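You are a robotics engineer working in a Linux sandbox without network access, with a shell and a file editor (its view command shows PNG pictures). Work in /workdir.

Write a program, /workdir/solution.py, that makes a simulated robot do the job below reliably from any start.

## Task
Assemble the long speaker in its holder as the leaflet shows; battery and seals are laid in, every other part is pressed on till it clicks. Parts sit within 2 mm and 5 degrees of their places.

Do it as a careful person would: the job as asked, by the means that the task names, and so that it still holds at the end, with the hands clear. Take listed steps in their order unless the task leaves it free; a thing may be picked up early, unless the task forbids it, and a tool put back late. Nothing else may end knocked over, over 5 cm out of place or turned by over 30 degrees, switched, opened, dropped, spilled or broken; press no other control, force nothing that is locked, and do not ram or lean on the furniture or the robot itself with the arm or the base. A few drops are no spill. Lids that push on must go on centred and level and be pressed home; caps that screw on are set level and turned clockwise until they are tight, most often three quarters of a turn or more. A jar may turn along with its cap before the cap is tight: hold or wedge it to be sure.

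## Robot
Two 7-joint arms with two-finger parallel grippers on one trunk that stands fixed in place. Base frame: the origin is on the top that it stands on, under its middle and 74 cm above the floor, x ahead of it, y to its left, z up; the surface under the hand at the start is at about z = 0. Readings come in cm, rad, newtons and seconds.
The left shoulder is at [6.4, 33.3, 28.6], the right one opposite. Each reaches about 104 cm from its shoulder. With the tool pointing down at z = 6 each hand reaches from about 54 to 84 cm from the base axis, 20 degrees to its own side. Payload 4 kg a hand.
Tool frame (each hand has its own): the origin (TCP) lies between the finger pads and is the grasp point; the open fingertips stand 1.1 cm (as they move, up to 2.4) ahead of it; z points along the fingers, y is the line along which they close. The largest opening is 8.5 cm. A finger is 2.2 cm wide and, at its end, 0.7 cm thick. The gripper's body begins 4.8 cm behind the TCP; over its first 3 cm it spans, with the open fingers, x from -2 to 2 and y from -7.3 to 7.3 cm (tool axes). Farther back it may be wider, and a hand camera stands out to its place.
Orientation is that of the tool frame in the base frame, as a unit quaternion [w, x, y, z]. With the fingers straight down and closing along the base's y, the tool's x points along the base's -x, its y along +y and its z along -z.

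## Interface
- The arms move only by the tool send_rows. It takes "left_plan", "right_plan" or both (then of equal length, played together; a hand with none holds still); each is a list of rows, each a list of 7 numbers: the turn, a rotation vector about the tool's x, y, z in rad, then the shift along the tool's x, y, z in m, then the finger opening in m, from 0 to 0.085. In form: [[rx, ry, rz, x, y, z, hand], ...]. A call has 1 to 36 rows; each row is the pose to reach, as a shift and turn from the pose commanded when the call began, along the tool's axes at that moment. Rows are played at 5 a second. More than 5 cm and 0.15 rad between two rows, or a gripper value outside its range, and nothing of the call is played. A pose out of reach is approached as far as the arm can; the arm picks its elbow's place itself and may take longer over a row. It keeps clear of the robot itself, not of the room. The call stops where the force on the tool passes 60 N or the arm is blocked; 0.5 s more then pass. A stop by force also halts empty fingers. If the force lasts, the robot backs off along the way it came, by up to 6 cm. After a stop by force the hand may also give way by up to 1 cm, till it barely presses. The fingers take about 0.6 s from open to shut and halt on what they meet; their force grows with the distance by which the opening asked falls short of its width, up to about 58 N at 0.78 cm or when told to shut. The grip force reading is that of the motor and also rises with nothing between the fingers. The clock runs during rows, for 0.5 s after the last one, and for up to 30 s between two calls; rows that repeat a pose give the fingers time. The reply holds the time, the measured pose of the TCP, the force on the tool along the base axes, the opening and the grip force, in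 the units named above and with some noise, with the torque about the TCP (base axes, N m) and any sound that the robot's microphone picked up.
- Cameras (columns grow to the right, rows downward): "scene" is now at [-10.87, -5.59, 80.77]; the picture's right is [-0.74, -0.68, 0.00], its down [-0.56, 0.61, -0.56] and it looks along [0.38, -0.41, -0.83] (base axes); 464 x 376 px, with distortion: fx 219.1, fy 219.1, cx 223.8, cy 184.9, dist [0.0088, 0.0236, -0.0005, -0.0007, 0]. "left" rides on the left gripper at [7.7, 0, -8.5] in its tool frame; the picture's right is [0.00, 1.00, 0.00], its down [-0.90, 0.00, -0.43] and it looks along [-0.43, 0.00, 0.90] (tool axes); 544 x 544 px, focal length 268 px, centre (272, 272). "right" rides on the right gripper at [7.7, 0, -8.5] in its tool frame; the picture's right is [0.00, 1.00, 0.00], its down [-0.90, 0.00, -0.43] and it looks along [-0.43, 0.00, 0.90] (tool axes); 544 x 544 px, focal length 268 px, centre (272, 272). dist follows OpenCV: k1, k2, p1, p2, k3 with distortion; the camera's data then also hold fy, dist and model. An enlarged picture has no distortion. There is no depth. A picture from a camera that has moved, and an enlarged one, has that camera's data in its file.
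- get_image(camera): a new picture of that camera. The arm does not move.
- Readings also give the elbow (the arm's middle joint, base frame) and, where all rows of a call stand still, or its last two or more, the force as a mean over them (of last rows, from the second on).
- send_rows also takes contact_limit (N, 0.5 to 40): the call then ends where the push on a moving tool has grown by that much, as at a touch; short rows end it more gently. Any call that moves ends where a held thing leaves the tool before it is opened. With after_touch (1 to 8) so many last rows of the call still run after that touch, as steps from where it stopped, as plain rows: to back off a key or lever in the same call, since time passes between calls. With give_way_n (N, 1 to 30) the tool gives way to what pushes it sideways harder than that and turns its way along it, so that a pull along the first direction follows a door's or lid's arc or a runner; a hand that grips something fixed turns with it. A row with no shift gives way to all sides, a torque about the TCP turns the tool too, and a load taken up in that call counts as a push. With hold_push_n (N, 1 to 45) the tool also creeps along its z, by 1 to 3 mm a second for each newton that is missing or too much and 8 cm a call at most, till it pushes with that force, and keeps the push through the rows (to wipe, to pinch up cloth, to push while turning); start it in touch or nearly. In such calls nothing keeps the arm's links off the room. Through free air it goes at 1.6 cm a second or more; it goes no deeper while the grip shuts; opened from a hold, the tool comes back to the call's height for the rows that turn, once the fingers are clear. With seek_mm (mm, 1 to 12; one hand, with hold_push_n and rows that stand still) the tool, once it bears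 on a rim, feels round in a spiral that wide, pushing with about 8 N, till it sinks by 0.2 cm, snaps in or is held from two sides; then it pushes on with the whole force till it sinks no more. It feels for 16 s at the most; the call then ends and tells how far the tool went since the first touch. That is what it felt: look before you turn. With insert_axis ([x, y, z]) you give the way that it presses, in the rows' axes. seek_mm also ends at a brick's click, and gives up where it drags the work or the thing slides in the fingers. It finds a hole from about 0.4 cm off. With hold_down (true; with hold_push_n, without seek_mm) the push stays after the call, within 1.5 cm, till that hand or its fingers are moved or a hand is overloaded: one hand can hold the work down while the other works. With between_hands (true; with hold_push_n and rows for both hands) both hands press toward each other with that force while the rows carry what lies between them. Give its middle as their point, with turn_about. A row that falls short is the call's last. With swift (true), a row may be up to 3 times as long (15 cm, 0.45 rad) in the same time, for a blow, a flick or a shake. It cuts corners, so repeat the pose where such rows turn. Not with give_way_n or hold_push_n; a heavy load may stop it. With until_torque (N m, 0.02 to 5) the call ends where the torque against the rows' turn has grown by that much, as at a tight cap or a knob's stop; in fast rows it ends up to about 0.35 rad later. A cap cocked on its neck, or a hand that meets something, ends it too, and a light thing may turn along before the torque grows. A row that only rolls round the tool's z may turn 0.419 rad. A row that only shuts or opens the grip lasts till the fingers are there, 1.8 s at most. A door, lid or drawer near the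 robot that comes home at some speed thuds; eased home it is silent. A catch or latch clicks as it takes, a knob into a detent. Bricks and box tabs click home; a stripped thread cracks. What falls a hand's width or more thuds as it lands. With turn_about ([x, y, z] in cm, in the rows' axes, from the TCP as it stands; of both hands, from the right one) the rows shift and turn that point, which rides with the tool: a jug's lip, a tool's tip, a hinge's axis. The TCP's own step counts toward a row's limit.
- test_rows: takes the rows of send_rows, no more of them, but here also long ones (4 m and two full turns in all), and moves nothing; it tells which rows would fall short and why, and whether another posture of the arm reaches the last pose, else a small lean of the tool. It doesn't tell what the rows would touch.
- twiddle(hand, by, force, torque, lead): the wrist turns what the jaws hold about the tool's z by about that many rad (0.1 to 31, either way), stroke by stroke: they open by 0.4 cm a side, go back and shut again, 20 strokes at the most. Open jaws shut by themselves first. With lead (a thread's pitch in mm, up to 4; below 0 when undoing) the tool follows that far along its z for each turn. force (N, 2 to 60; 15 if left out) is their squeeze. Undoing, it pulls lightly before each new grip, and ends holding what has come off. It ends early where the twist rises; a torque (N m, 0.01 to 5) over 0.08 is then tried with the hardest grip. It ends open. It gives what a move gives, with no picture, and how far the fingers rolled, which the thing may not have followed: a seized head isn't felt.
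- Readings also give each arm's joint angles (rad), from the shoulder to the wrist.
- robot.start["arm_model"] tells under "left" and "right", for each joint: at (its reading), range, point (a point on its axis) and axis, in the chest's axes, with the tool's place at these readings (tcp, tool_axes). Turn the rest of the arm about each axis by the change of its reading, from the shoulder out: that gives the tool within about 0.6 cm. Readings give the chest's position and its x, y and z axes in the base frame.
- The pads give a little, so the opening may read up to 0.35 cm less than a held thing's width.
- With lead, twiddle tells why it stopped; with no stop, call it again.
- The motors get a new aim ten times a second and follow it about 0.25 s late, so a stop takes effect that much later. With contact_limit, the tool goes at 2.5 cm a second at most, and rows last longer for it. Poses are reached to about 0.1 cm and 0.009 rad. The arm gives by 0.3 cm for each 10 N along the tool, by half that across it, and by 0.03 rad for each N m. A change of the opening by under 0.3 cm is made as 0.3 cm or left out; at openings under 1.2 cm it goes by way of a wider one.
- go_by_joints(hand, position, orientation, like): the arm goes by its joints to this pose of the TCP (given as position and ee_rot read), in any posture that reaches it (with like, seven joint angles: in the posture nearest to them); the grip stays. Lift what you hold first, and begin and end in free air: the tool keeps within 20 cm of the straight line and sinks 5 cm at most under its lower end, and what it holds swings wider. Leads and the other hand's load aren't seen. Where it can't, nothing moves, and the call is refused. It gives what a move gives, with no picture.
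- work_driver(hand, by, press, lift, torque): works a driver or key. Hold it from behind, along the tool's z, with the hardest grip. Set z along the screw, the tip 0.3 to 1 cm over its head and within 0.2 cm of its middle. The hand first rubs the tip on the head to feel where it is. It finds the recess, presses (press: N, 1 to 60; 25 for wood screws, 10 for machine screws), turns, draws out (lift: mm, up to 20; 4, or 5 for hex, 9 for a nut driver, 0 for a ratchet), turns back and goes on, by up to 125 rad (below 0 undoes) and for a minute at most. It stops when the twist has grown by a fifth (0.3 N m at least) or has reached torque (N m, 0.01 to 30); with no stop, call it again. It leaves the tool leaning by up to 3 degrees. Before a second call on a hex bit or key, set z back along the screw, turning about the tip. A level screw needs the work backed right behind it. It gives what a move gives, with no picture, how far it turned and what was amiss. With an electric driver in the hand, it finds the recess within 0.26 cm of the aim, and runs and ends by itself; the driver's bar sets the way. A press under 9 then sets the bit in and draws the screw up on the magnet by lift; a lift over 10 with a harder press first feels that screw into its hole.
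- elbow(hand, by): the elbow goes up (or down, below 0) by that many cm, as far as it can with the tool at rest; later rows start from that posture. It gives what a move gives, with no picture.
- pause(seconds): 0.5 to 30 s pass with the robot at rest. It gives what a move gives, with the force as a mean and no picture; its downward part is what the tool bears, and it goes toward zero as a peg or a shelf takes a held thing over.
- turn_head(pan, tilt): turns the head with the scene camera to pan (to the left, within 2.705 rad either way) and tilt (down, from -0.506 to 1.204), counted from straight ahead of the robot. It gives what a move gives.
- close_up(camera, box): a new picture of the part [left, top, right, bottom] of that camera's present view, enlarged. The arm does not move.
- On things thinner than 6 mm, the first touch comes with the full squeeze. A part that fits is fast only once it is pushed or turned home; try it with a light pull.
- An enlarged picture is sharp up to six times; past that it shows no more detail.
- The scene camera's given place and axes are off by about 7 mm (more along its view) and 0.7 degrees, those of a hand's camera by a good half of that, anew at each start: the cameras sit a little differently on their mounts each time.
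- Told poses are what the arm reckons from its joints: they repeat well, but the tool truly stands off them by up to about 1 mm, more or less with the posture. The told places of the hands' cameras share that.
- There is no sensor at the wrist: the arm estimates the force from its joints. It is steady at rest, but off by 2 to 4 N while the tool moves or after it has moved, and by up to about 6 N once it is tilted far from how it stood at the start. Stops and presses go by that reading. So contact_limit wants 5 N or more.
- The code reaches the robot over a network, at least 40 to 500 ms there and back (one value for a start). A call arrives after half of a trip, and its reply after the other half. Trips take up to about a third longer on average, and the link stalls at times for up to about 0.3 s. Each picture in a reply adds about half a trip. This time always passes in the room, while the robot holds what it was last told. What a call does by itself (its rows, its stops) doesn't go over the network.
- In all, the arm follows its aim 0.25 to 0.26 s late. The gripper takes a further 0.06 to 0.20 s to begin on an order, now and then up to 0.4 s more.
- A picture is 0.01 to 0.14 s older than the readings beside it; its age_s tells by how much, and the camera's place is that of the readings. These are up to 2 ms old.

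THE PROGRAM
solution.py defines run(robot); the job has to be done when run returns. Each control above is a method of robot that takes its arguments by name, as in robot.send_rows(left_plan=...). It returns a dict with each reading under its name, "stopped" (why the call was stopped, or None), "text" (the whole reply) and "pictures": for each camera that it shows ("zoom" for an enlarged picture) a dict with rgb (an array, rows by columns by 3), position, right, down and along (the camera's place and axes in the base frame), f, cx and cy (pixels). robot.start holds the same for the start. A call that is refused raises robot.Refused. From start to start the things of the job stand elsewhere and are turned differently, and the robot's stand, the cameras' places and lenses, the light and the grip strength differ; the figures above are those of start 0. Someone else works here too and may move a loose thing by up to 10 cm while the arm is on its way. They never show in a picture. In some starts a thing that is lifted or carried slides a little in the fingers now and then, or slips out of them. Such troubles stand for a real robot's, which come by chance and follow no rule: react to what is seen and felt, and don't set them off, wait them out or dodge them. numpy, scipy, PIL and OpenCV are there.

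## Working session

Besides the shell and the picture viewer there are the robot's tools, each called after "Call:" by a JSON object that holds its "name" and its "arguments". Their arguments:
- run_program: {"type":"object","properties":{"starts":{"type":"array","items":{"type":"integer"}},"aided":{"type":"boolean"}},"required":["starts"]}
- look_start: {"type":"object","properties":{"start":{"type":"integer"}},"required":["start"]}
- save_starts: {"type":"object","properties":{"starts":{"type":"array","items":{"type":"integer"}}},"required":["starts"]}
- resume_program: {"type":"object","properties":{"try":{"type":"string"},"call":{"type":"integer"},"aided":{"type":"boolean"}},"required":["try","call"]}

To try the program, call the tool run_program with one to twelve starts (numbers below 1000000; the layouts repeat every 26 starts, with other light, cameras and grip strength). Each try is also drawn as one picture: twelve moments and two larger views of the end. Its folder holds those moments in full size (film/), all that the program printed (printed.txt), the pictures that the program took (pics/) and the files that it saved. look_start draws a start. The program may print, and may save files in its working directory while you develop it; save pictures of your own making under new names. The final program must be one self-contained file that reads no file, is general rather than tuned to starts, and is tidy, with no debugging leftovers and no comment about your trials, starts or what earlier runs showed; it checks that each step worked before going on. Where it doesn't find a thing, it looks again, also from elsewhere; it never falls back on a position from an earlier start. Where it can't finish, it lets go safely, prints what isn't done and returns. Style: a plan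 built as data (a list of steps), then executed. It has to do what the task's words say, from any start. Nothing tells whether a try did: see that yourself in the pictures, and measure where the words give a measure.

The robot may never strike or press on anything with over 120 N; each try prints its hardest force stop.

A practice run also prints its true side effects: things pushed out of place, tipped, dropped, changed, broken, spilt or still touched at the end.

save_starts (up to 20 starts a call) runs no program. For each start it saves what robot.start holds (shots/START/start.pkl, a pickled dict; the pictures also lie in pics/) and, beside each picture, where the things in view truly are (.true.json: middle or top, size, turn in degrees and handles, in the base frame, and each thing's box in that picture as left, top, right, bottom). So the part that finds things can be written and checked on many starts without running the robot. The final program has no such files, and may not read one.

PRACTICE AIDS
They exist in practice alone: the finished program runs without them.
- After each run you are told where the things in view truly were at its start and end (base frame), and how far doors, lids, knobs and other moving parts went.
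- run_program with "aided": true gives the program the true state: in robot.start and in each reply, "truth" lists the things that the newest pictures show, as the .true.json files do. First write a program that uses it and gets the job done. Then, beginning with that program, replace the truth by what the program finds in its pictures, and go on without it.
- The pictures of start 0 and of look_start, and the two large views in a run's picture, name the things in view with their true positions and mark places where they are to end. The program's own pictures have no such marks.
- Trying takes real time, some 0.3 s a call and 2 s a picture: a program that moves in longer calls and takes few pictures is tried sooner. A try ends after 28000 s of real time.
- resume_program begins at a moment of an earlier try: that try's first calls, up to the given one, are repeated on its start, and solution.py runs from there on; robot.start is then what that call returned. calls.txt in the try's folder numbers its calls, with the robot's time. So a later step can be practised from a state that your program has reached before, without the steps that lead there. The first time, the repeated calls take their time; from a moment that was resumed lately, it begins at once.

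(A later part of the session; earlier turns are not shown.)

```bash
cd /workdir && cat src/e_room.py src/f_survey.py src/g_scene.py
```

```text
# ---------------------------------------------------------------- keeping clear of things

TRUNK = Shape(50.0, *(rod(x, y, 12.2, 0, 33) for x, y, _ in SHOULDER.values()), rod(0, 0, 11.8, 0, 8),
              Block(-2, 0, 19.4, 6.4, 6.5, 11.5), Block(-1.5, 0, 7, 4, 11, 35), Block(-6, 0, 10, 4, 35, 65),
              Block(-10, 0, 22, 22, 65, 95))
IDLE_ARM = Shape(50.0, rod(0, 0, 14.8, 22, 76))
# The walls, the shelf and the neighbouring job, in the holder's frame.
SURROUNDINGS = Shape(50.0, Block(81.5, 0, 40, 200, 0, 200), Block(0, 64.5, 300, 40, 0, 200), Block(58, -77, 80, 80, 0, 200),
                     Block(-39.7, 7.5, 20, 28, 0, 5), Block(-31.2, 7.5, 1.5, 21, 0, 14.8), Block(-85, 10, 80, 40, 0, 12),
                     Block(-80, 34, 90, 22, 0, 33))
LEAFLET = Shape(0.6, Block(0, 0, 42, 30.6, -0.6, 0, edges="top"))
LEAFLET_SLANT = np.radians(60)
DETOURS = (0, 0.6, 1.5, 2.2, 3, 4, 5, -2, 6, 7.5, -4, 10, -7, 14, -10, 18, 23, 28, 34)


def leaflet_frame(foot):
    """The leaflet's pose from that of the middle of its lower edge."""
    slant = Rotation.from_euler("x", LEAFLET_SLANT).as_matrix()
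    return foot @ pose(slant @ (0, 15.3, 0), slant)


def clearance(balls, things):
    """The least distance from the balls (x, y, z, radius) to any of the (shape, frame) pairs, up to 3 cm."""
    least = 3.0
    for shape, frame in things:
        centres = carry(inverse(frame), balls[:, :3])
        near = np.maximum(shape.low - centres, centres - shape.high).max(1) < balls[:, 3] + least
        if near.any():
            least = min(least, (shape.distance(centres[near]) - balls[near, 3]).min())
    return least


def placed(frame, balls):
    return np.c_[carry(frame, balls[:, :3]), balls[:, 3]]


def room_for(side, tool, balls, things):
    """The clearance of the hand's balls and of its arm at a tool pose."""
    idle = IDLE_ARM, pose(SHOULDER[side] * (1, -1, 0))
    return clearance(np.vstack([placed(tool, balls), arm_balls(side, joints_for(side, tool))]), [idle, *things])


def balls_of(shape):
    """Points all over a shape's bounding box, as balls."""
    axes = [np.linspace(low, high, int((high - low) / 1.5) + 2) for low, high in zip(shape.low, shape.high)]
    points = np.stack(np.meshgrid(*axes), axis=-1).reshape(-1, 3)
    return np.c_[points, np.zeros(len(points))]


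def bottom(tool, balls):
    return (placed(tool, balls) @ (0, 0, 1, -1)).min()


def lifted(side, tool, balls, things, floor):
    """The tool pose raised till the hand is over the floor, or as far towards that as there is room."""
    needed = min(room_for(side, tool, balls, things), 1.0) - 0.2
    while bottom(tool, balls) < floor:
        higher = shifted(tool, 1.5 * UP)
        if not reaches(side, higher, 6) or room_for(side, higher, balls, things) < needed:
            break
        tool = higher
    return tool


def postures(stops, stride):
    """Joint angles along straight lines through the stops, the first one left out."""
    return [joints for first, last in zip(stops, stops[1:])
            for joints in np.linspace(first, last, int(np.abs(last - first)[:6].max() / stride) + 2)[1:]]


def bends(first, last):
    """Lists of postures to pass between two others: none, then ever wider and higher ones."""
    yield []
    chance = np.random.default_rng(0)
    for size in np.linspace(0.1, 1, 150):
        for count in (1, 2):
            on_line = first + np.sort(chance.random((count, 1)), axis=0) * (last - first)
            aside = chance.normal((0, -0.5, 0, 0, 0, 0.3, 0), (0.4, 0.4, 0, 0.6, 0.3, 0.4, 0.5), (count, 7))
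            yield list(np.clip(on_line + size * aside, np.r_[JOINT_LOW[:6], -9], np.r_[JOINT_HIGH[:6], 9]))


def swing_route(hand, goal, balls, things, floor):
    """A tool pose over the hand, and postures from there to over the goal; none where there is no way."""
    ends = [lifted(hand.side, tool, balls, things, floor) for tool in (hand.pose, goal)]
    first, last = (joints_for(hand.side, tool) for tool in ends)
    first[6] += hand.winding()
    lowest = min(floor - 1, *(bottom(tool, balls) - 0.5 for tool in ends))
    spare = [room_for(hand.side, tool, balls, things) - 0.2 for tool in ends]

    def clear(joints):
        tool = tool_at(hand.side, joints)
        needed = min(2.0, *(room + 3 * np.abs(joints - end)[:6].max() for room, end in zip(spare, (first, last))))
        return bottom(tool, balls) > lowest and room_for(hand.side, tool, balls, things) > needed

    for stops in ([first, *between_ends, last] for between_ends in bends(first, last)):
        if all(clear(joints) for count in (5, 50) for a, b in zip(stops, stops[1:]) for joints in np.linspace(a, b, count)):
            return ends[0], postures(stops, 0.9)
    return ends[0], []


def safe_height(side, tool, balls, things, floor, margin, detours):
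    """The tool pose moved up or down as little as it takes to be in reach and clear of everything, if it can be."""
    lowest = floor + tool[2, 3] - bottom(tool, balls)
    for change in detours:
        there = at_height(tool, max(lowest, tool[2, 3]) + change)
        if there[2, 3] >= lowest and reaches(side, there, 6) and room_for(side, there, balls, things) > margin:
            return there
    return None


def courses(hand, goal):
    """Lists of tool poses from the hand to the goal: the straight one, then ever longer ones with a bend."""
    start, joints = hand.pose, joints_for(hand.side, goal) - joints_for(hand.side, hand.pose)
    spin = joints[0] - joints[6] + hand.winding()
    spin += (yaw_of(goal) - yaw_of(start) - spin + np.pi) % (2 * np.pi) - np.pi
    tilt = step_of(inverse(start) @ pose(start[:3, 3], turn("z", -spin) @ goal[:3, :3]))
    height = min(start[2, 3], goal[2, 3])
    first, last = np.r_[start[:2, 3], 0], np.r_[goal[:2, 3], 1]
    strides = np.array([2, 2, 0.1 / max(abs(spin), np.linalg.norm(tilt), 0.01)])

    def through(*stops):
        marks = [a + (b - a) * share for a, b in zip(stops, stops[1:])
                 for share in np.linspace(0, 1, int(np.abs((b - a) / strides).max()) + 1, endpoint=False)]
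        return [flat_pose(x, y, height, spin * share) @ pose(axes=start[:3, :3]) @ nudge(tilt * share)
                for x, y, share in [*marks, last]]

    yield through(first, last)
    bends = [np.array([x, y]) for x in range(12, 53, 8) for y in range(-72, 73, 8)]
    bends.sort(key=lambda bend: np.linalg.norm(bend - first[:2]) ** 2 + np.linalg.norm(bend - last[:2]) ** 2)
    for bend in bends[:50]:
        yield through(first, np.r_[bend, 0.5], last)
        yield through(first, np.r_[bend, 0], np.r_[bend, 1], last)


def route(hand, goal, balls, things, floor):
    """Tool poses from over the hand to over the goal, each at a safe height; none where there is no way."""
    for (margin, detours), course in product(((0.8, DETOURS[:11]), (0.8, DETOURS), (0.1, DETOURS)), courses(hand, goal)):
        way = list(takewhile(lambda tool: tool is not None,
                             (safe_height(hand.side, tool, balls, things, floor, margin, detours) for tool in course)))
        if len(way) == len(course):
            return [at_height(tool, max(near[2, 3] for near in way[max(k - 2, 0):k + 3])) for k, tool in enumerate(way)]
    return []


# ---------------------------------------------------------------- choosing how to hold a part

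LEANS = np.radians([0, 5, -5, 10, -10, 15, -15, 20, -20, 25, -25, 30, -30, 35, 40, 45, 50])
HOVER = 4.5
APPROACH = 0.7


@dataclass(frozen=True)
class Hold:
    """One way to hold a part: the hand, the grip, the camera's side and the lean about the closing line."""
    side: str
    grip: Grip
    flip: bool
    lean: float

    @property
    def tool(self):
        """The tool's pose in the part's frame."""
        return tool_on(self.grip, self.flip, self.lean)

    @property
    def cost(self):
        off_centre = not self.grip.seats and bool(self.grip.x or self.grip.y)
        return (self.lean / (0.2 if self.lean > 0 else 0.15)) ** 2 + 3 * off_centre

    def resembles(self, other):
        return other is not None and replace(self, lean=other.lean) == other and abs(self.lean - other.lean) < 0.1


@cache
def tool_on(grip, flip, lean):
    axes = turn("z", grip.direction + (np.pi / 2 if flip else -np.pi / 2)) @ DOWN @ turn("y", lean)
    x, back = np.meshgrid(np.linspace(-1.1, 1.1, 45), np.linspace(0, 2, 41))
    pad = np.c_[x.ravel(), np.zeros(x.size), tip_ahead(grip.width) - back.ravel()] @ axes.T
    height = grip.low - pad[:, 2].min()
    patch = pad[pad[:, 2] + height <= grip.high].mean(0)
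    return pose((grip.x - patch[0], grip.y - patch[1], height), axes)


@cache
def holds_of(kind, grips):
    """The holds in these grips; in those on a toppled part the open fingers must clear the part itself."""
    holds = [Hold(side, grip, flip, lean) for lean in LEANS for side in SHOULDER for grip in grips
             for flip in (False, True) if not flip or grip.x or grip.y or kind.turns == 1]
    return [hold for hold in holds if not kind.righting or straddles(kind, hold.grip, hold.flip, hold.lean)]


@cache
def straddles(kind, grip, flip, lean):
    balls = placed(tool_on(grip, flip, lean), gripper_balls(round(grip.width + APPROACH, 2)))
    return clearance(np.vstack([balls + (0, 0, height, 0) for height in (0, 0.25)]), [(kind.shape, np.eye(4))]) > 0.17


def righted(kind, hold):
    """The pose over a spot in which a toppled part falls towards upright, if the hold can turn it that far."""
    angle = min(kind.righting, 1.19 - hold.lean if hold.flip else hold.lean + 0.66)
    if not hold.grip.seats or angle < kind.righting - 0.45:
        return None
    frame = kind.shape.turned(turn("y", -angle)).lie @ kind.shape.back
    return shifted(frame, max(0.1 - bottom(frame @ hold.tool, gripper_balls(round(hold.grip.width, 2))), 0) * UP)


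def twins(kind, frame):
    """The frames in which the part looks as it does in this one."""
    return [frame @ flat_pose(0, 0, 0, 2 * np.pi * k / kind.turns) for k in range(kind.turns)]


def strain(side, tool, opening, things, needed):
    """How awkward it is to bring the tool straight down to a pose; infinite where it cannot be done."""
    path = [shifted(tool, height * UP) for height in (0, HOVER + 2, 1.2, 3)]
    if not all(reaches(side, there) for there in path[:2]):
        return np.inf
    balls, room = gripper_balls(round(opening, 2)), 3.0
    for there in path:
        room = min(room, room_for(side, there, balls, things))
        if room < needed or bottom(there, balls) < -0.1:
            return np.inf
    joints, wrist_room = joints_for(side, tool), room_for(side, path[1], balls[balls[:, 3] > 2.5], things)
    return (2 * max(0.6 - room, 0) + 40 * max(min(needed + 0.4, 0.1) - room, 0) + 0.7 * (3 - wrist_room)
            + 2 * max(abs(joints[6]) - 2, 0) ** 2 + 6 * max(0.8 - joints[3], 0))


def best_twin(hold, frames, opening, things, needed, wrist=None):
    """The strain and the frame of the handiest of a part's twin frames, for the last joint at that angle if given."""
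    costs = [strain(hold.side, frame @ hold.tool, opening, things, needed)
             + (0 if wrist is None else 0.3 * abs(joints_for(hold.side, frame @ hold.tool)[6] - wrist)) for frame in frames]
    return min(costs), frames[int(np.argmin(costs))]


# ---------------------------------------------------------------- finding things on the table

# For each colour: the logarithms of red and of blue over green (up to twice these), their leeway, and green's range.
COLOURS = {"orange": ((0.5, -0.65), 0.4, 40, 230), "red": ((0.6, -0.12), 0.4, 12, 160),
           "blue": ((-0.6, 0.4), 0.45, 30, 230), "green": ((-0.65, -0.45), 0.45, 30, 210),
           "copper": ((0.35, -0.55), 0.5, 25, 261), "black": ((0, -0.03), 0.3, 0, 145),
           "white": ((0, -0.05), 0.27, 90, 261)}
FIRST_OUTLOOKS = [(side, pose((38.3, y, 43.5), turn("z", np.pi) @ DOWN))
                  for side, y in (("right", -25), ("right", -10), ("left", 10), ("right", -35))]


@cache
def outlooks():
    """Hands and tool poses from which to look over the table."""
    return [(side, pose(SHOULDER[side] * (1, 1, 0) + turn("z", swing) @ (out, 0, height), turn("z", swing + yaw) @ DOWN))
            for side in SHOULDER for swing in np.linspace(-2.1, 2.1, 15)
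            for out, height in ((27, 26), (27, 38), (37, 38), (44, 24), (54, 20)) for yaw in (np.pi, 2.1, -2.1, 1.2, -1.2)]


def in_sight(tool, spots, things):
    """How well the camera on a tool at this pose would see each of the spots, from 0 to 1."""
    camera, spots = tool @ MOUNT, spots + 0.5 * UP
    local, rays = carry(inverse(camera), spots), camera[:3, 3] - spots
    worth = (np.abs(local[:, :2]).max(1) < 0.9 * local[:, 2]) * np.clip(55 * rays[:, 2] / (rays ** 2).sum(1), 0, 1) ** 2
    for shape, frame in [(gripper_shape(WIDE_OPEN), tool), *things]:
        back, seen = inverse(frame), worth > 0
        worth[seen] *= ~shape.hides(carry(back, camera[:3, 3]), carry(back, spots[seen]), 0.2)
    return worth


def likely_places(view, shape, turns, spots):
    """Frames among the spots, at their height, where the view's edges are like those of the shape; the best first."""
    cell, level = 0.13 if shape.radius < 6 else 0.3, spots[0, 2]
    low, high = spots[:, :2].min(0) - shape.radius - 1, spots[:, :2].max(0) + shape.radius + 1
    axes = [a + cell * np.arange(fft.next_fast_len(int((b - a) / cell))) for a, b in zip(low, high)]
    grid = np.stack(np.meshgrid(*axes), axis=-1)
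    points, directions = shape.edges_seen(1e4 * UP)
    yaws = np.linspace(0, 2 * np.pi / turns, 1 if turns == ROUND else int(min(3 * shape.radius / cell, 72) / turns), endpoint=False)
    spectra = np.zeros((len(yaws), *grid.shape[:2]), np.complex64)
    layers = np.round(points[:, 2] / 0.7)
    for here in (layers == layer for layer in set(layers) if (layers == layer).mean() > 0.15):
        heights = np.full(grid.shape[:2], level + points[here, 2].mean())
        pixels = view.project(np.dstack([grid, heights]))
        edges = edge_field(sample(view.tone, pixels)) * view.unexplained(pixels)[..., None]
        field = fft.fft2(cv2.GaussianBlur(edges, (0, 0), 0.9).view(np.complex64)[..., 0])
        for spectrum, yaw in zip(spectra, yaws):
            pattern = np.zeros_like(spectrum)
            columns, rows, _ = np.rint(points[here] @ turn("z", yaw).T / cell).astype(int).T
            np.add.at(pattern, (rows, columns), -doubled(directions[here] @ turn("z", yaw).T) @ (1, 1j))
            spectrum += field * fft.fft2(pattern).conj()
    scores = fft.ifft2(spectra).real
    best = scores.max(0)
    peaks = np.argwhere((best == cv2.dilate(best, np.ones((9, 9)))) & (best > 0.08 * len(points)))
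    frames = [flat_pose(*grid[row, column], level, yaws[scores[:, row, column].argmax()])
              for row, column in sorted(peaks, key=lambda peak: -best[tuple(peak)])]
    return [frame for frame in frames if np.linalg.norm(spots - frame[:3, 3], axis=1).min() < 2.2]


def colours_fit(view, shape, frame):
    """Whether the shape's top faces are in view and have their colours."""
    eye = carry(inverse(frame), view.eye)
    for colour, points in shape.paint.items():
        points = carry(frame, points[~shape.hides(eye, points)])
        seen = view.shows(points)
        if seen.sum() <= 0.4 * len(seen):
            return False
        red, green, blue = np.median(sample(view.rgb, view.project(points[None, seen]))[0], axis=0) + 5
        hue, leeway, darkest, brightest = COLOURS[colour]
        tint = np.log([red / green, blue / green])
        off = np.linalg.norm(tint - np.outer(np.linspace(1, 2, 9), hue), axis=1).min()
        if off > leeway or not darkest < green < brightest:
            return False
    return True


def sightings(view, shape, turns, spots):
    """Fits of the shape to unknown things that the view shows lying among the spots; the best borne out first."""
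    summit, frames = np.array([[0, 0, shape.high[2], 0]]), []
    for level in set(spots[:, 2]):
        likely = (frame for frame in likely_places(view, shape, turns, spots[spots[:, 2] == level])
                  if clearance(placed(frame, summit), view.known) > 0.25 and colours_fit(view, shape, frame))
        frames += [fit([view], shape, frame, lying_leeway(turns, frame), reach=0.3).frame
                   for frame in islice(likely, 3 if level else 6)]
    return sorted((Fit(frame, view.evidence(shape, frame)) for frame in frames), key=lambda found: -found.match)


def locate(view, kind, frame):
    """Fits the kind to what lies near the frame, and tells how well the view bears that out."""
    frame = find([view], kind.shape, frame, lying_leeway(kind.turns, frame)).frame
    return Fit(frame, view.evidence(kind.shape, frame))


def identify(view, kinds, spots):
    """The best fit of any of the kinds to what lies near the spots, and that kind."""
    fits = [(locate(view, kind, seen.frame @ flat_pose(0, 0, 0, yaw)), kind)
            for kind in kinds for seen in sightings(view, kind.shape, kind.turns, spots)[:1]
            for yaw in ((0, np.pi) if kind.turns == 1 else (0,))]
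    return max(fits, key=lambda pair: pair[0].match, default=(Fit(pose(spots[0]), 0.0), kinds[0]))


def lying_leeway(turns, frame):
    """How far a thing may be from where it seems to lie; off the table it may also lean."""
    height, lean = (0.4, 0.1) if frame[2, 3] > 0.4 else (0.03, 0.003)
    return 0.3, 0.3, height, lean, lean, 0.08 * (turns != ROUND)


def lattice(xs, ys, height):
    return np.array([(x, y, height) for x in xs for y in ys], float)


# ---------------------------------------------------------------- the plan

@dataclass(frozen=True)
class Step:
    """A part and its seat (x, y, z of its underside) in the shell's frame.

    Once it is less than entry over the seat it is past every edge that could catch it. A part that does not click is
    only laid in; a ring goes over a collar of the given radius.
    """
    name: str
    kind: Kind
    seat: tuple
    entry: float
    free_along: bool = False
    clicks: bool = True
    collar: float = 0.0


PLAN = [
    Step("battery", BATTERY, (-5.0, 0, 1.2), 0.35, clicks=False),
    Step("battery clip", CLIP, (-3.6, 0, 1.9), 0.5, free_along=True),
    Step("board", BOARD, (4.8, 0, 1.8), 0.35),
    Step("module", MODULE, (2.1, 0, 1.96), 0.27, free_along=True),
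    Step("baffle", BAFFLE, (0, 0, 4.23), 0.35),
    Step("first seal", SEAL, (-6.6, 0, 5.23), 0.55, clicks=False, collar=1.8),
    Step("second seal", SEAL, (2.8, 0, 5.23), 0.55, clicks=False, collar=1.8),
    Step("first driver", DRIVER, (-6.6, 0, 3.78), 0.45),
    Step("second driver", DRIVER, (2.8, 0, 3.78), 0.45),
    Step("bass disc", DISC, (-1.9, 0, 4.73), 0.3),
    Step("button", BUTTON, (7.6, -1.5, 5.35), 0.4),
    Step("knob", KNOB, (7.6, 1.1, 5.35), 0.4),
    Step("grille", GRILLE, (-1.9, 0, 5.23), 0.35),
]


@cache
def assembly(steps):
    """The shell with the parts of these steps in their seats."""
    return Shape(0.1, *SHELL.blocks, *(block.moved(*step.seat) for step in steps for block in step.kind.shape.blocks))


# ---------------------------------------------------------------- what lies where

REGRIP_COST = 5.0


@dataclass(eq=False)
class Part:
    """A loose part; after a fall it is doubtful how it lies, till it has been seen from close by."""
    kind: Kind
    frame: np.ndarray
    doubtful: bool = False
    lost: bool = False


class Scene:
    """The furniture, the shell with the steps done so far, and the loose parts that have been seen."""

    def __init__(self):
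        self.furniture = [(TRUNK, np.eye(4))]
        self.bench, self.shell = None, None
        self.loose, self.done, self.decoys = [], (), []

    def things(self, without=None):
        built = [] if self.shell is None else [(assembly(self.done), self.shell), (HOLDER, self.shell)]
        return self.furniture + built + [(part.kind.shape, part.frame) for part in self.loose if part is not without]

    def obstacles(self, without):
        """The things as a passing hand takes them: all but the furniture are solid boxes."""
        return self.furniture + [(shape.hull, frame) for shape, frame in self.things(without)[len(self.furniture):]]

    def parts(self, kind):
        return [part for part in self.loose if part.kind.name == kind.name]

    def missing(self, kind):
        return sum(step.kind is kind for step in PLAN[len(self.done):]) > len(self.parts(kind))

    def over_shell(self, frame):
        return HOLDER.box.outside(carry(inverse(self.shell), frame[:3, 3])) < 0

    def settled(self, frame):
        return frame if self.over_shell(frame) or frame[2, 3] > 0.4 else on_table(frame)

    def taken(self, kind, frame):
        """Whether something known lies at the frame that could be mistaken for a part of this kind."""
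        seats = [self.shell @ pose(step.seat) for step in self.done if step.kind is kind]
        return any(gap(other, frame) < 1.2 for other in [*seats, *self.decoys, *(part.frame for part in self.loose)])

    def table_spots(self):
        """Places on the table where a part might lie."""
        spots = carry(self.bench, lattice(range(-30, 58, 3), range(-33, 41, 3), 0))
        fixed = [*self.furniture, (HOLDER, self.shell)]
        return spots[[clearance(np.array([[*spot[:2], 0.5, 0]]), fixed) > 0.2 for spot in spots]]

    def shell_spots(self):
        """Places on the holder and the shell where a part might have fallen, each as high as what is there."""
        spots = lattice(np.arange(-11, 11.1, 1.375), (-4.3, -2.1, 0, 2.1, 4.3), 0.8)
        for block in assembly(self.done).blocks:
            if block.length * block.width > 9:
                spots[:, 2] = np.maximum(spots[:, 2], block.top * (block.outside(spots) < 0))
        return carry(on_table(self.shell), spots)

    def spots_at(self, frame):
        """The frame's place at each of the heights at which a part might lie there."""
        near = self.shell_spots()
        near = near[np.linalg.norm(near[:, :2] - frame[:2, 3], axis=1) < 1.8]
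        return np.array([(*frame[:2, 3], level) for level in set(near[:, 2]) | ({0} if len(near) < 4 else set())])

    def free_spots(self, part):
        """Frames on the table where the part can lie with room round it, the nearest first."""
        reach = np.linalg.norm(part.kind.shape.high[:2])
        places = carry(self.bench, lattice(range(-24, 41, 4), range(-24, 21, 4), 0))
        places = [place for place in places if clearance(np.array([[*place, reach]]), self.things(part)) > 2.5]
        places.sort(key=lambda place: np.linalg.norm(place - [part.frame[:3, 3], self.shell[:3, 3]], axis=1).sum())
        yaws = np.arange(0, 2 * np.pi / part.kind.turns, np.pi / 6)
        return [flat_pose(*place, yaw) for place in places for yaw in yaws]

    def spot_for(self, part, first, second=None, landing=np.eye(4)):
        """A frame over the table where the first hold can lay the part down, and the second can take it up."""
        things = self.things(part)
        for spot in self.free_spots(part):
            frames = twins(part.kind, spot)
            cost, frame = best_twin(first, [twin @ landing for twin in frames], first.grip.width + 1.0, things, 0.8)
            if cost < 1.5 and (not second or best_twin(second, frames, second.grip.width + 1.0, things, 0.8)[0] < 1.5):
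                return frame
        return None

    def pick_strain(self, hold, part, frames=None, slack=0.0):
        """Loose things may be brushed aside for a pick, but not the shell or the holder."""
        inside = CAVITY.outside(carry(inverse(self.shell), part.frame[:3, 3])) < 0
        things = [*self.things(part), (THICK_WALLS if inside else SHELL.hull, self.shell)]
        needed = (0.02 if self.over_shell(part.frame) else -0.3) - slack
        return best_twin(hold, frames or twins(part.kind, part.frame), hold.grip.width + APPROACH, things, needed)

    def seat_strain(self, hold, step, part, wrist=None):
        frames = twins(step.kind, self.shell @ pose(step.seat + hold.grip.drop * UP))[:1 if hold.grip.slide else None]
        return best_twin(hold, frames, hold.grip.width + hold.grip.slack, self.things(part), -0.03, wrist)
```

```bash
cd /workdir && cat dev/dbg.py dev/r.py dev/lab2.py dev/lg.sh dev/sub.py dev/build.sh; nproc; free -g
```

```text
import pickle, time, os, sys, traceback
from PIL import Image
np.set_printoptions(precision=3,suppress=True,linewidth=200)
COUNT=[0]; LOG=[None]; NCALL=[0]; LAST=[{}]; T0=time.time(); JOB=[None]
def log(*a):
    if LOG[0] is None: LOG[0]=open('log.txt','a',buffering=1)
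    print(f'[{NCALL[0]}]',*a,file=LOG[0])
def kname(k): return k.name.replace(' ','_')+(str(lies_of(k).index(k)) if k.righting else '')
def shape_name(s):
    for k in KINDS+TOPPLED:
        if k.shape is s: return kname(k)
    return {id(LEAFLET):'leaflet',id(SHELL_IN_HOLDER):'holder'}.get(id(s),'fingers' if isinstance(s,FingerEdges) else 'shell')
def keep(name,view,**kw):
    pickle.dump(dict(png=cv2.imencode('.png',view.rgb)[1],camera=view.camera,f=view.focal,c=view.centre+.5,tool=view.known[0][1] if view.known else None,
        width=-1 if not view.known else round(2*(view.known[0][0].blocks[0].y-.35),1),**kw),open(name+'.pkl','wb'))
def state(job):
    s=job.scene
    return dict(loose=[(kname(p.kind),p.frame) for p in s.loose if not p.lost],done=len(s.done),shell=s.shell,bench=s.bench,leaf=[f for sh,f in s.furniture if sh is LEAFLET],
      hands={k:(h.mount_error,h.offset,h.opening) for k,h in job.hands.items()},working=job.hand.side if job.hand else None)
_find=find
def find(views,shape,frame,leeway,pivot=None,grain=.06):
    found=_find(views,shape,frame,leeway,pivot,grain); tag=sys._getframe(1).f_code.co_name
    if tag=='<listcomp>': tag=sys._getframe(2).f_code.co_name
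    if tag=='locate': return found
    COUNT[0]+=1; name=f"{COUNT[0]:03d}_{tag}_{shape_name(shape)}"; view=views[0]
    log('FIND',name,'match %.2f'%found.match,step_of(inverse(frame)@found.frame),'at',found.frame[:3,3].round(2),round(np.degrees(yaw_of(found.frame))))
    draw(view,shape,found.frame,name)
    keep(name,view,before=frame,frame=found.frame,leeway=leeway,pivot=pivot,state=state(JOB[0]),match=found.match)
    return found
_locate=locate
def locate(view,kind,frame):
    found=_locate(view,kind,frame); tag=sys._getframe(1).f_code.co_name
    if tag=='inspect' or tag=='take_stock' and found.match<.5:
        COUNT[0]+=1; name=f"{COUNT[0]:03d}_{tag}_{kname(kind)}"
        log('LOCATE',name,'match %.2f'%found.match,step_of(inverse(frame)@found.frame),'at',found.frame[:3,3].round(2),round(np.degrees(yaw_of(found.frame))))
        draw(view,kind.shape,found.frame,name); keep(name,view,before=frame,frame=found.frame,state=state(JOB[0]),match=found.match)
    return found
_identify=identify
def identify(view,kinds,place):
    found,kind=r=_identify(view,kinds,place); COUNT[0]+=1; name=f"{COUNT[0]:03d}_identify_{kname(kind)}"
    log('IDENT',name,'match %.2f'%found.match,'at',found.frame[:3,3].round(2),round(np.degrees(yaw_of(found.frame))),'tilt',round(np.degrees(np.arccos(min(1,found.frame[2,2])))))
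    draw(view,kind.shape,found.frame,name); keep(name,view,place=place,frame=found.frame,state=state(JOB[0]),match=found.match)
    return r
def draw(view,shape,frame,name):
    im=(255*(view.rgb/255.)**.7).astype(np.uint8)
    for u in view.edges(shape,frame)[1]: cv2.circle(im,(int(u[0]*16),int(u[1]*16)),10,(255,0,255),-1,cv2.LINE_AA,4)
    Image.fromarray(im).save(name+'.jpg',quality=85)
_fit=fit
def fit(views,shape,frame,leeway,pivot=None,*a,**k):
    found=_fit(views,shape,frame,leeway,pivot,*a,**k); tag=sys._getframe(1).f_code.co_name
    if tag in('sight_held','<lambda>'): log('FIT ',tag,'match %.2f'%found.match,step_of(inverse(frame)@found.frame))
    return found
_sightings=sightings
def sightings(view,shape,turns,spots):
    r=_sightings(view,shape,turns,spots); r and r[0].match>.25 and log('  seen' if len(spots)>5 else '    zoom',shape_name(shape),' '.join('%.2f@%.1f,%.1f,%.1f'%(f.match,*f.frame[:3,3]) for f in r[:4])); return r
_round=Hand.look_round
def look_round(self):
    v=_round(self); COUNT[0]+=1; name=f'{COUNT[0]:03d}_round'; keep(name,v,state=state(JOB[0])); Image.fromarray(v.rgb).save(name+'.jpg',quality=85); log('ROUND',name,self.side,self.pose[:3,3].round()); return v
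Hand.look_round=look_round
_read=Hand.read
def read(self,reply):
    _read(self,reply); f=sys._getframe(1); names=[]
    while f and len(names)<5:
        if f.f_code.co_name not in('play','g','<listcomp>'): names.append(f.f_code.co_name)
        f=f.f_back
    who=[n for n in names if n not in('follow','go','set_opening','rise','wrapped')]
    log('  ',self.side[0],names[0],who[0] if who else '',self.pose[:3,3].round(2),'F',self.force.round(0),'w',self.width,'g',reply[self.side+'_grip_force'],'t',reply['clock'],'j3 %.2f'%self.joints[2],reply.get('heard') or '',(self.stopped or '').replace('the force on the tool changed by as much as was asked','TOUCH').split('; the commanded')[0][:110])
Hand.read=read
def wrap(name,show):
    f=getattr(Job,name)
    def wrapped(self,*a,**k):
        log(name.upper(),show(self,*a,**k))
        try: return f(self,*a,**k)
        except Trouble as e:
            if name in('install','recover'): log('TROUBLE',e)
            if name=='install' and ('to be found' in str(e) or 'no hand can' in str(e)):
                LAST[0]['n']=LAST[0].get('n',0)+1
                if LAST[0]['n']>1: raise SystemError('lost')
            raise
    setattr(Job,name,wrapped)
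def save(job,step):
    if len(job.scene.done)>=UNTIL: raise SystemError('enough')
    pickle.dump(state(job),open(f'state_{NCALL[0]}.pkl','wb')); return step.name+f' real {time.time()-T0:.0f}'
wrap('perform',save); wrap('install',lambda j,s,p,c:s.name+(' IN SEAT' if p else '')); wrap('recover',lambda j,s:'')
wrap('inspect',lambda j,p,h:f'{kname(p.kind)} {p.frame[:3,3].round(1)} {h.side} lean {np.degrees(h.lean):.0f} flip {h.flip} grip {p.kind.grips.index(h.grip)} w {h.grip.width:.1f}')
wrap('lay_down',lambda j,s:f'{s[:3,3].round(1)} tilt {np.degrees(np.arccos(min(1,s[2,2]))):.0f}'); wrap('lower',lambda j,s,g:g[:3,3].round(2))
_seat=Job.sight_seat
def sight_seat(j,s): r=_seat(j,s); log('SEAT aside %.2f above %.2f'%r[1:]); return r
Job.sight_seat=sight_seat
_init=Job.__init__
def init(self,robot): _init(self,robot); JOB[0]=self
Job.__init__=init
class Counted:
    def __init__(s,r): s.r=r; s.start=r.start; s.Refused=r.Refused
    def __getattr__(s,k):
        f=getattr(s.r,k)
        def g(**kw):
            NCALL[0]+=1
            try: r=f(**kw)
            except s.Refused as e: log('REFUSED',k,str(e)[:200]); raise
            if k=='close_up' and r.get('heard'): log('   heard',r['heard'])
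            return r
        return g
BYNAME={**{k.name:k for k in KINDS},**{kname(k):k for k in KINDS+TOPPLED}}
def load_state(job,d):
    s=job.scene; s.loose=[Part(BYNAME[k],f) for k,f in d['loose']]; s.done=tuple(PLAN[:d['done']]); s.shell=d['shell']; s.bench=d['bench']
    s.furniture+=[(SURROUNDINGS,s.bench)]+[(LEAFLET,f) for f in d['leaf']]; job.hand=job.hands[d['working']]
    for k,v in d['hands'].items(): h=job.hands[k]; h.mount_error,h.offset,h.opening=v
    job.spots=s.table_spots(); job.unseen=np.ones(len(job.spots))
RESUME=None; FALLEN=None; UNTIL=99
_run=run
def run(robot):
    if RESUME:
        d=pickle.load(open(RESUME,'rb')); d=d.get('state',d)
        NCALL[0]=FALLEN or int(RESUME.split('_')[-1][:-4]); Job.find_workplace=lambda job: load_state(job,d)
        _p=Job.perform; Job.perform=lambda job,step: None if step in job.scene.done else _p(job,step)
        if FALLEN:
            _put=Job.put_in
            def put_in(job,step):
                Job.put_in=_put; h=job.hand; h.opening=h.width
                p=min(job.scene.parts(step.kind),key=lambda p:gap(p.frame,h.pose)); p.lost=True; p.frame=h.pose; raise Trouble('resumed after a fall')
            Job.put_in=put_in
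    try: _run(Counted(robot))
    except SystemError as e: print(e)
    except Exception: print(traceback.format_exc()[-900:])
    print('real',round(time.time()-T0),'calls',NCALL[0])
RESUME='/workdir/runs/037_start32/030_sight_shell_shell.pkl'; FALLEN=66; UNTIL=2
import sys,pickle,glob,json,os,time
sys.path.insert(0,'/workdir/dev')
for _f in sorted(glob.glob('/workdir/src/*.py')): exec(compile(open(_f).read(),_f,'exec'))
from PIL import Image
from mont import mont
np.set_printoptions(precision=3,suppress=True,linewidth=200)
def kname(k): return k.name.replace(' ','_')+(str(lies_of(k).index(k)) if k.righting else '')
BYNAME={**{k.name:k for k in KINDS},**{kname(k):k for k in KINDS+TOPPLED}}
def load(f): return pickle.load(open(f,'rb'))
def overlay(v,objs,name,gamma=.7,scale=1):
    im=(255*(v.rgb/255.)**gamma).astype(np.uint8); im=cv2.resize(im,None,fx=scale,fy=scale,interpolation=cv2.INTER_CUBIC)
    for sh,T in objs:
        for u in (v.edges(sh,T)[1]+.5)*scale-.5: cv2.circle(im,(int(u[0]*16),int(u[1]*16)),12,(255,0,255),-1,cv2.LINE_AA,4)
    Image.fromarray(im).save(name); return name
def kept(f):
    d=load(f); rgb=d['rgb'] if 'rgb' in d else cv2.imdecode(d['png'],1)
    v=View(dict(rgb=rgb,f=d['f'],cx=d['c'][0],cy=d['c'][1]),d['camera'],[(gripper_shape(round(d.get('width',8.5),1)),d['tool'])] if d.get('tool') is not None else []); v.d=d; return v
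def scene_of(d):
    s=Scene(); s.loose=[Part(BYNAME[k],f) for k,f in d['loose']]; s.done=tuple(PLAN[:d['done']]); s.shell=d['shell']; s.bench=d['bench']
    if s.bench is not None: s.furniture+=[(SURROUNDINGS,s.bench)]+[(LEAFLET,f) for f in d['leaf']]
    return s
def ray(v,u): return v.camera[:3,:3]@np.r_[(np.array(u)-v.centre)/v.focal,1]
def ground(v,u,z=0): r=ray(v,u); return v.eye+r*(z-v.eye[2])/r[2]
def tri(*vu):
    A=0;b=0
    for v,u in vu: r=unit(ray(v,u)); M=np.eye(3)-np.outer(r,r); A=A+M; b=b+M@v.eye
    return np.linalg.solve(A,b)
#!/bin/bash
# lg.sh run [from] [to]: the log without plain moves
grep -v "^\[[0-9]*\]    [lr] \(swing_to\|follow swing\|follow glide\|follow wipe\|lift_elbow\).*j3 [-0-9.]*  $" /workdir/runs/$1*/log.txt | awk -v a=${2:-0} -v b=${3:-99999} -F'[][]' '$2>=a && $2<=b' | sed 's/stopped in row [0-9]* ([a-z]* hand): //; s/  */ /g' | cut -c1-${W:-160}
def sub(f,a,b):
    f='/workdir/'+f; s=open(f).read(); assert s.count(a)==1,(f,s.count(a),a); open(f,'w').write(s.replace(a,b))
def between(f,a,b,new):
    """replace from a (incl.) up to b (excl.)"""
    f='/workdir/'+f; s=open(f).read(); assert s.count(a)==1,(f,s.count(a),a); i=s.index(a); j=s.index(b,i+1) if b else len(s); open(f,'w').write(s[:i]+new+s[j:])
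#!/bin/bash
# build.sh [extra dev files]: concatenates src + extras into solution.py
cd /workdir; cat src/*.py "$@" > solution.py; python -m py_compile solution.py && wc -l solution.py
2
               total        used        free      shared  buff/cache   available
Mem:               3           0           3           0           0           3
Swap:              0           0           0
```

```bash
cd /workdir && dev/lg.sh 044_start34 40 200 | head -70; cat runs/044_start34/printed.txt | head -30
```

```text
[42] r follow lay_down [ 38.81 -37.85 3.74] F [3. 0. 2.] w 6.39 g 26.8 t 96.1 j3 -0.00 
[43] r follow lay_down [ 38.87 -37.82 2.78] F [2. 0. 1.] w 6.39 g 26.4 t 99.0 j3 -0.03 TOUCH
[44] r set_opening lay_down [ 38.87 -37.81 2.77] F [2. 0. 1.] w 7.41 g 0.0 t 100.4 j3 -0.03 
[45] r follow lay_down [ 38.84 -37.85 7.32] F [ 2. 0. -0.] w 7.41 g 0.1 t 102.2 j3 0.06 
[45] INSPECT battery [ 38.9 -37.9 0. ] right lean 0 flip False grip 0 w 2.2
[49] LOCATE 021_inspect_battery match 0.80 [ 0.03 -0.054 0.015 0. 0.003 -0.001] at [ 38.84 -37.89 0.02] -180
[50] r follow take [ 36.08 -37.88 4.54] F [ 1. -0. -0.] w 2.91 g 0.0 t 113.7 j3 -0.01 
[51] r follow take [ 36.13 -37.93 3.25] F [1. 0. 1.] w 2.91 g 0.1 t 115.5 j3 -0.02 
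[52] r set_opening take [ 36.13 -37.93 3.25] F [1. 0. 1.] w 2.2 g 32.6 t 117.1 j3 -0.02 
[53] FIT sight_held match 0.75 [-0.023 0.039 0.007 0. 0.006 0.003]
[53] FIND 022_sight_held_battery match 0.75 [-0.032 0.038 0.018 -0. 0.01 0.006] at [ 38.88 -37.93 0.02] -179
[54] r follow take [ 36.14 -37.95 4.8 ] F [ 1. -1. 0.] w 2.2 g 32.6 t 119.4 j3 -0.02 
[58] FIT sight_held match 0.75 [-0.03 0.027 0.006 -0.003 -0.002 0.002]
[58] FIND 023_sight_held_battery match 0.74 [-0.039 0.029 0.021 -0.001 0.001 0.004] at [18.73 -5.04 5.77] -90
[59] FIND 024_sight_shell_shell match 0.71 [ 0.022 0.201 -0.054 -0. -0. -0.001] at [ 18.94 -10.09 -0.05] -90
[59] LOWER [18.91 -7.85 4.39]
[60] r follow lower [18.93 -7.85 9.04] F [3. 2. 1.] w 2.2 g 31.9 t 132.6 j3 0.39 
[61] r follow lower [18.89 -7.92 6.51] F [2. 0. 0.] w 2.2 g 32.5 t 134.4 j3 0.31 
[62] r follow lower [18.9 -7.87 4.45] F [0. 2. 0.] w 2.2 g 33.2 t 138.7 j3 0.23 TOUCH
[63] r set_opening let_go [18.9 -7.87 4.44] F [1. 2. 0.] w 2.29 g 0.0 t 140.4 j3 0.23 
[64] r follow let_go [18.94 -9.21 4.54] F [0. 7. 2.] w 2.29 g 0.0 t 142.8 j3 0.22 
[65] r set_opening let_go [18.96 -9.75 4.49] F [2. 0. 0.] w 1.61 g 0.0 t 144.3 j3 0.22 
[66] r follow let_go [18.93 -9.76 8.49] F [ 2. 0. -0.] w 1.61 g 0.1 t 146.8 j3 0.38 
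[70] r follow press_home [18.94 -5.05 6.37] F [ 3. -2. -0.] w 0.0 g 46.4 t 157.8 j3 0.02 
[71] r follow press_home [18.93 -5.06 5.19] F [ 1. -1. 1.] w 0.0 g 46.6 t 160.8 j3 0.01 TOUCH
[72] r press press [18.93 -5.05 5.18] F [ 2. -3. 9.] w 0.0 g 48.8 t 162.1 j3 0.01 
[73] r press press [18.94 -5.06 5.17] F [ 1. -2. 14.] w 0.0 g 49.0 t 163.2 j3 0.01 
[74] r press press [18.93 -5.05 5.19] F [ 2. -2. 2.] w 0.0 g 46.5 t 164.5 j3 0.00 
[75] r follow press_home [18.92 -5.06 6.18] F [ 1. -0. -1.] w 0.0 g 46.3 t 165.7 j3 0.01 
[76] r follow press_home [18.94 -5.09 9.79] F [ 3. -0. 0.] w 0.0 g 46.2 t 167.3 j3 0.01 
[77] r set_opening sight_seat [18.93 -5.11 9.7 ] F [3. 0. 1.] w 8.53 g 0.0 t 169.1 j3 0.01 
[78] FIND 025_sight_shell_shell match 0.78 [-0.006 0.097 -0.087 -0. 0.001 -0.002] at [ 18.83 -10.06 -0.09] -90
[79] FIND 026_sight_seat_battery match 0.77 [ 0.04 -0.029 -0.002 -0.011 -0.003 0.018] at [18.79 -5.1 1.11] -89
[79] SEAT aside inf above inf
[79] TROUBLE it is not at its seat
[79] RECOVER 
[80] r set_opening free_hand [18.9 -5.11 9.67] F [3. 0. 1.] w 8.53 g 0.1 t 172.1 j3 0.01 
[81] r follow free_hand [18.91 -5.1 14.23] F [ 2. 0. -1.] w 8.53 g 0.1 t 174.7 j3 0.01 
[82] r set_opening sight_seat [18.92 -5.09 14.2 ] F [ 2. 0. -1.] w 8.53 g 0.1 t 175.9 j3 0.01 
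[83] FIND 027_sight_shell_shell match 0.81 [-0.003 0.079 -0.051 -0. 0. -0.001] at [ 18.81 -10.06 -0.05] -90
[84] FIND 028_sight_seat_battery match 0.74 [ 0.034 0.026 -0.006 0.038 0.002 0.016] at [18.83 -5.1 1.14] -89
[84] SEAT aside inf above inf
[90] ROUND 029_round right [16. -8. 38.]
[90] seen battery 0.86@18.8,-5.0,1.2 0.46@18.8,-5.7,1.2 0.27@18.9,-6.6,1.6
[90] seen battery1 0.64@18.8,-4.8,1.1 0.42@18.9,-5.8,1.4 0.29@19.0,-21.3,0.9
[91] zoom battery 0.80@18.8,-5.0,1.1 0.41@18.8,-5.7,1.3 0.29@18.7,-4.7,0.0 0.18@18.7,-5.7,0.0
[91] zoom battery1 0.43@18.8,-5.0,1.4 0.38@18.7,-4.9,0.0 0.30@18.6,-3.4,-0.0 0.27@18.7,-5.5,0.0
[91] IDENT 030_identify_battery match 0.80 at [18.8 -4.97 1.06] 91 tilt 3
[91] INSTALL battery
[91] TROUBLE no hand can take it from where it lies
[91] RECOVER 
[92] r set_opening free_hand [15.79 -7.85 37.99] F [ 2. -1. 0.] w 8.53 g 0.1 t 203.9 j3 0.02 
[93] r follow free_hand [15.8 -7.92 42.55] F [0. 0. 1.] w 8.53 g 0.0 t 206.5 j3 0.03 
[98] ROUND 031_round right [16. -8. 38.]
[98] INSTALL battery
[98] TROUBLE no hand can take it from where it lies
battery: it is not at its seat
battery: no hand can take it from where it lies
lost
real 303 calls 98
```

```bash
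cd /workdir && dev/lg.sh 044_start35 40 200 | head -90; cat runs/044_start35/printed.txt | head
```

```text
[40] IDENT 024_identify_knob match 0.18 at [ 25.11 -45.33 0.99] 1 tilt 16
[41] IDENT 025_identify_knob match 0.19 at [ 41.04 -41.6 0. ] 0 tilt 0
[41] PERFORM battery real 145
[41] INSTALL battery
[41] INSPECT battery [ 26.7 -32.5 0. ] right lean -5 flip True grip 0 w 2.2
[46] LOCATE 026_inspect_battery match 0.74 [ 0.021 -0.009 0.021 -0. 0.005 -0.005] at [ 26.76 -32.48 0.02] -43
[47] r follow take [ 28.91 -34.44 4.67] F [ 0. -1. 0.] w 2.92 g 0.1 t 83.6 j3 0.05 
[48] r follow take [ 28.86 -34.4 3.28] F [0. 1. 2.] w 2.92 g 0.1 t 85.2 j3 0.05 
[49] r set_opening take [ 28.87 -34.4 3.29] F [0. 1. 3.] w 2.19 g 17.3 t 86.3 j3 0.05 
[50] FIT sight_held match 0.66 [0.012 0.018 0.024 0.001 0.004 0.006]
[50] FIND 027_sight_held_battery match 0.66 [0.017 0.019 0.029 0. 0.004 0.007] at [ 26.78 -32.48 0.03] -43
[51] r follow take [ 28.79 -34.38 4.81] F [1. 1. 1.] w 2.19 g 16.8 t 87.8 j3 0.04 
[54] FIT sight_held match 0.62 [ 0.051 0.02 0.001 0.002 -0.008 -0. ]
[54] FIND 028_sight_held_battery match 0.62 [ 0.094 0.022 0.033 0.003 -0.012 0.001] at [ 28.98 -44.9 5.82] -90
[55] FIND 029_sight_shell_shell match 0.64 [ 0.047 -0.009 -0.052 0. 0. 0.001] at [ 28.96 -49.88 -0.05] -90
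[55] LOWER [ 28.96 -47.68 4.39]
[56] r follow lower [ 28.97 -47.64 9.07] F [ 1. -1. 3.] w 2.19 g 16.8 t 94.7 j3 -0.22 
[57] r follow lower [ 28.93 -47.7 6.58] F [2. 3. 2.] w 2.19 g 16.5 t 96.3 j3 -0.18 
[58] r follow lower [ 29. -47.73 4.47] F [-0. -1. 3.] w 2.19 g 17.0 t 100.3 j3 -0.13 TOUCH
[59] r set_opening let_go [ 29. -47.73 4.47] F [-0. -1. 3.] w 2.27 g 0.1 t 101.3 j3 -0.13 
[60] r follow let_go [ 28.93 -49.21 4.59] F [2. 7. 1.] w 2.27 g 0.1 t 103.5 j3 -0.14 
[61] r set_opening let_go [ 28.95 -49.47 4.61] F [2. 6. 2.] w 2.19 g 23.3 t 104.6 j3 -0.14 
[62] r follow let_go [ 29.02 -49.74 8.65] F [ 2. -1. -1.] w 2.19 g 24.0 t 107.0 j3 -0.22 
[66] r follow press_home [ 29.06 -44.9 8.24] F [0. 0. 1.] w 2.19 g 42.1 t 115.4 j3 0.01 TOUCH
[66] TROUBLE the right hand did not arrive: the force on the tool changed by as much as was asked; the commanded pose now lies on the row's line, as far along a
[66] RECOVER 
[67] r set_opening free_hand [ 28.93 -44.9 8.25] F [1. 0. 2.] w 2.48 g 0.1 t 116.8 j3 -0.00 
[68] r follow free_hand [ 28.87 -44.86 12.78] F [2. 1. 1.] w 2.48 g 0.1 t 119.3 j3 0.00 
[76] ROUND 030_round right [ 28. -48. 38.]
[76] INSTALL battery
[76] TROUBLE no hand can take it from where it lies
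[76] RECOVER 
[77] r set_opening free_hand [ 28.27 -48.26 37.98] F [1. 0. 1.] w 8.53 g 0.1 t 139.1 j3 -0.01 
[78] r follow free_hand [ 28.24 -48.24 42.51] F [ 1. -0. 1.] w 8.53 g 0.0 t 141.4 j3 -0.02 
[83] ROUND 031_round right [ 28. -48. 38.]
[83] INSTALL battery
[83] TROUBLE no hand can take it from where it lies
battery: the right hand did not arrive: stopped in row 3 (right hand): the force on the tool changed by as much as was asked; the commanded pose now lies on the row's line, as far along as the tool got
battery: no hand can take it from where it lies
lost
real 241 calls 83
```

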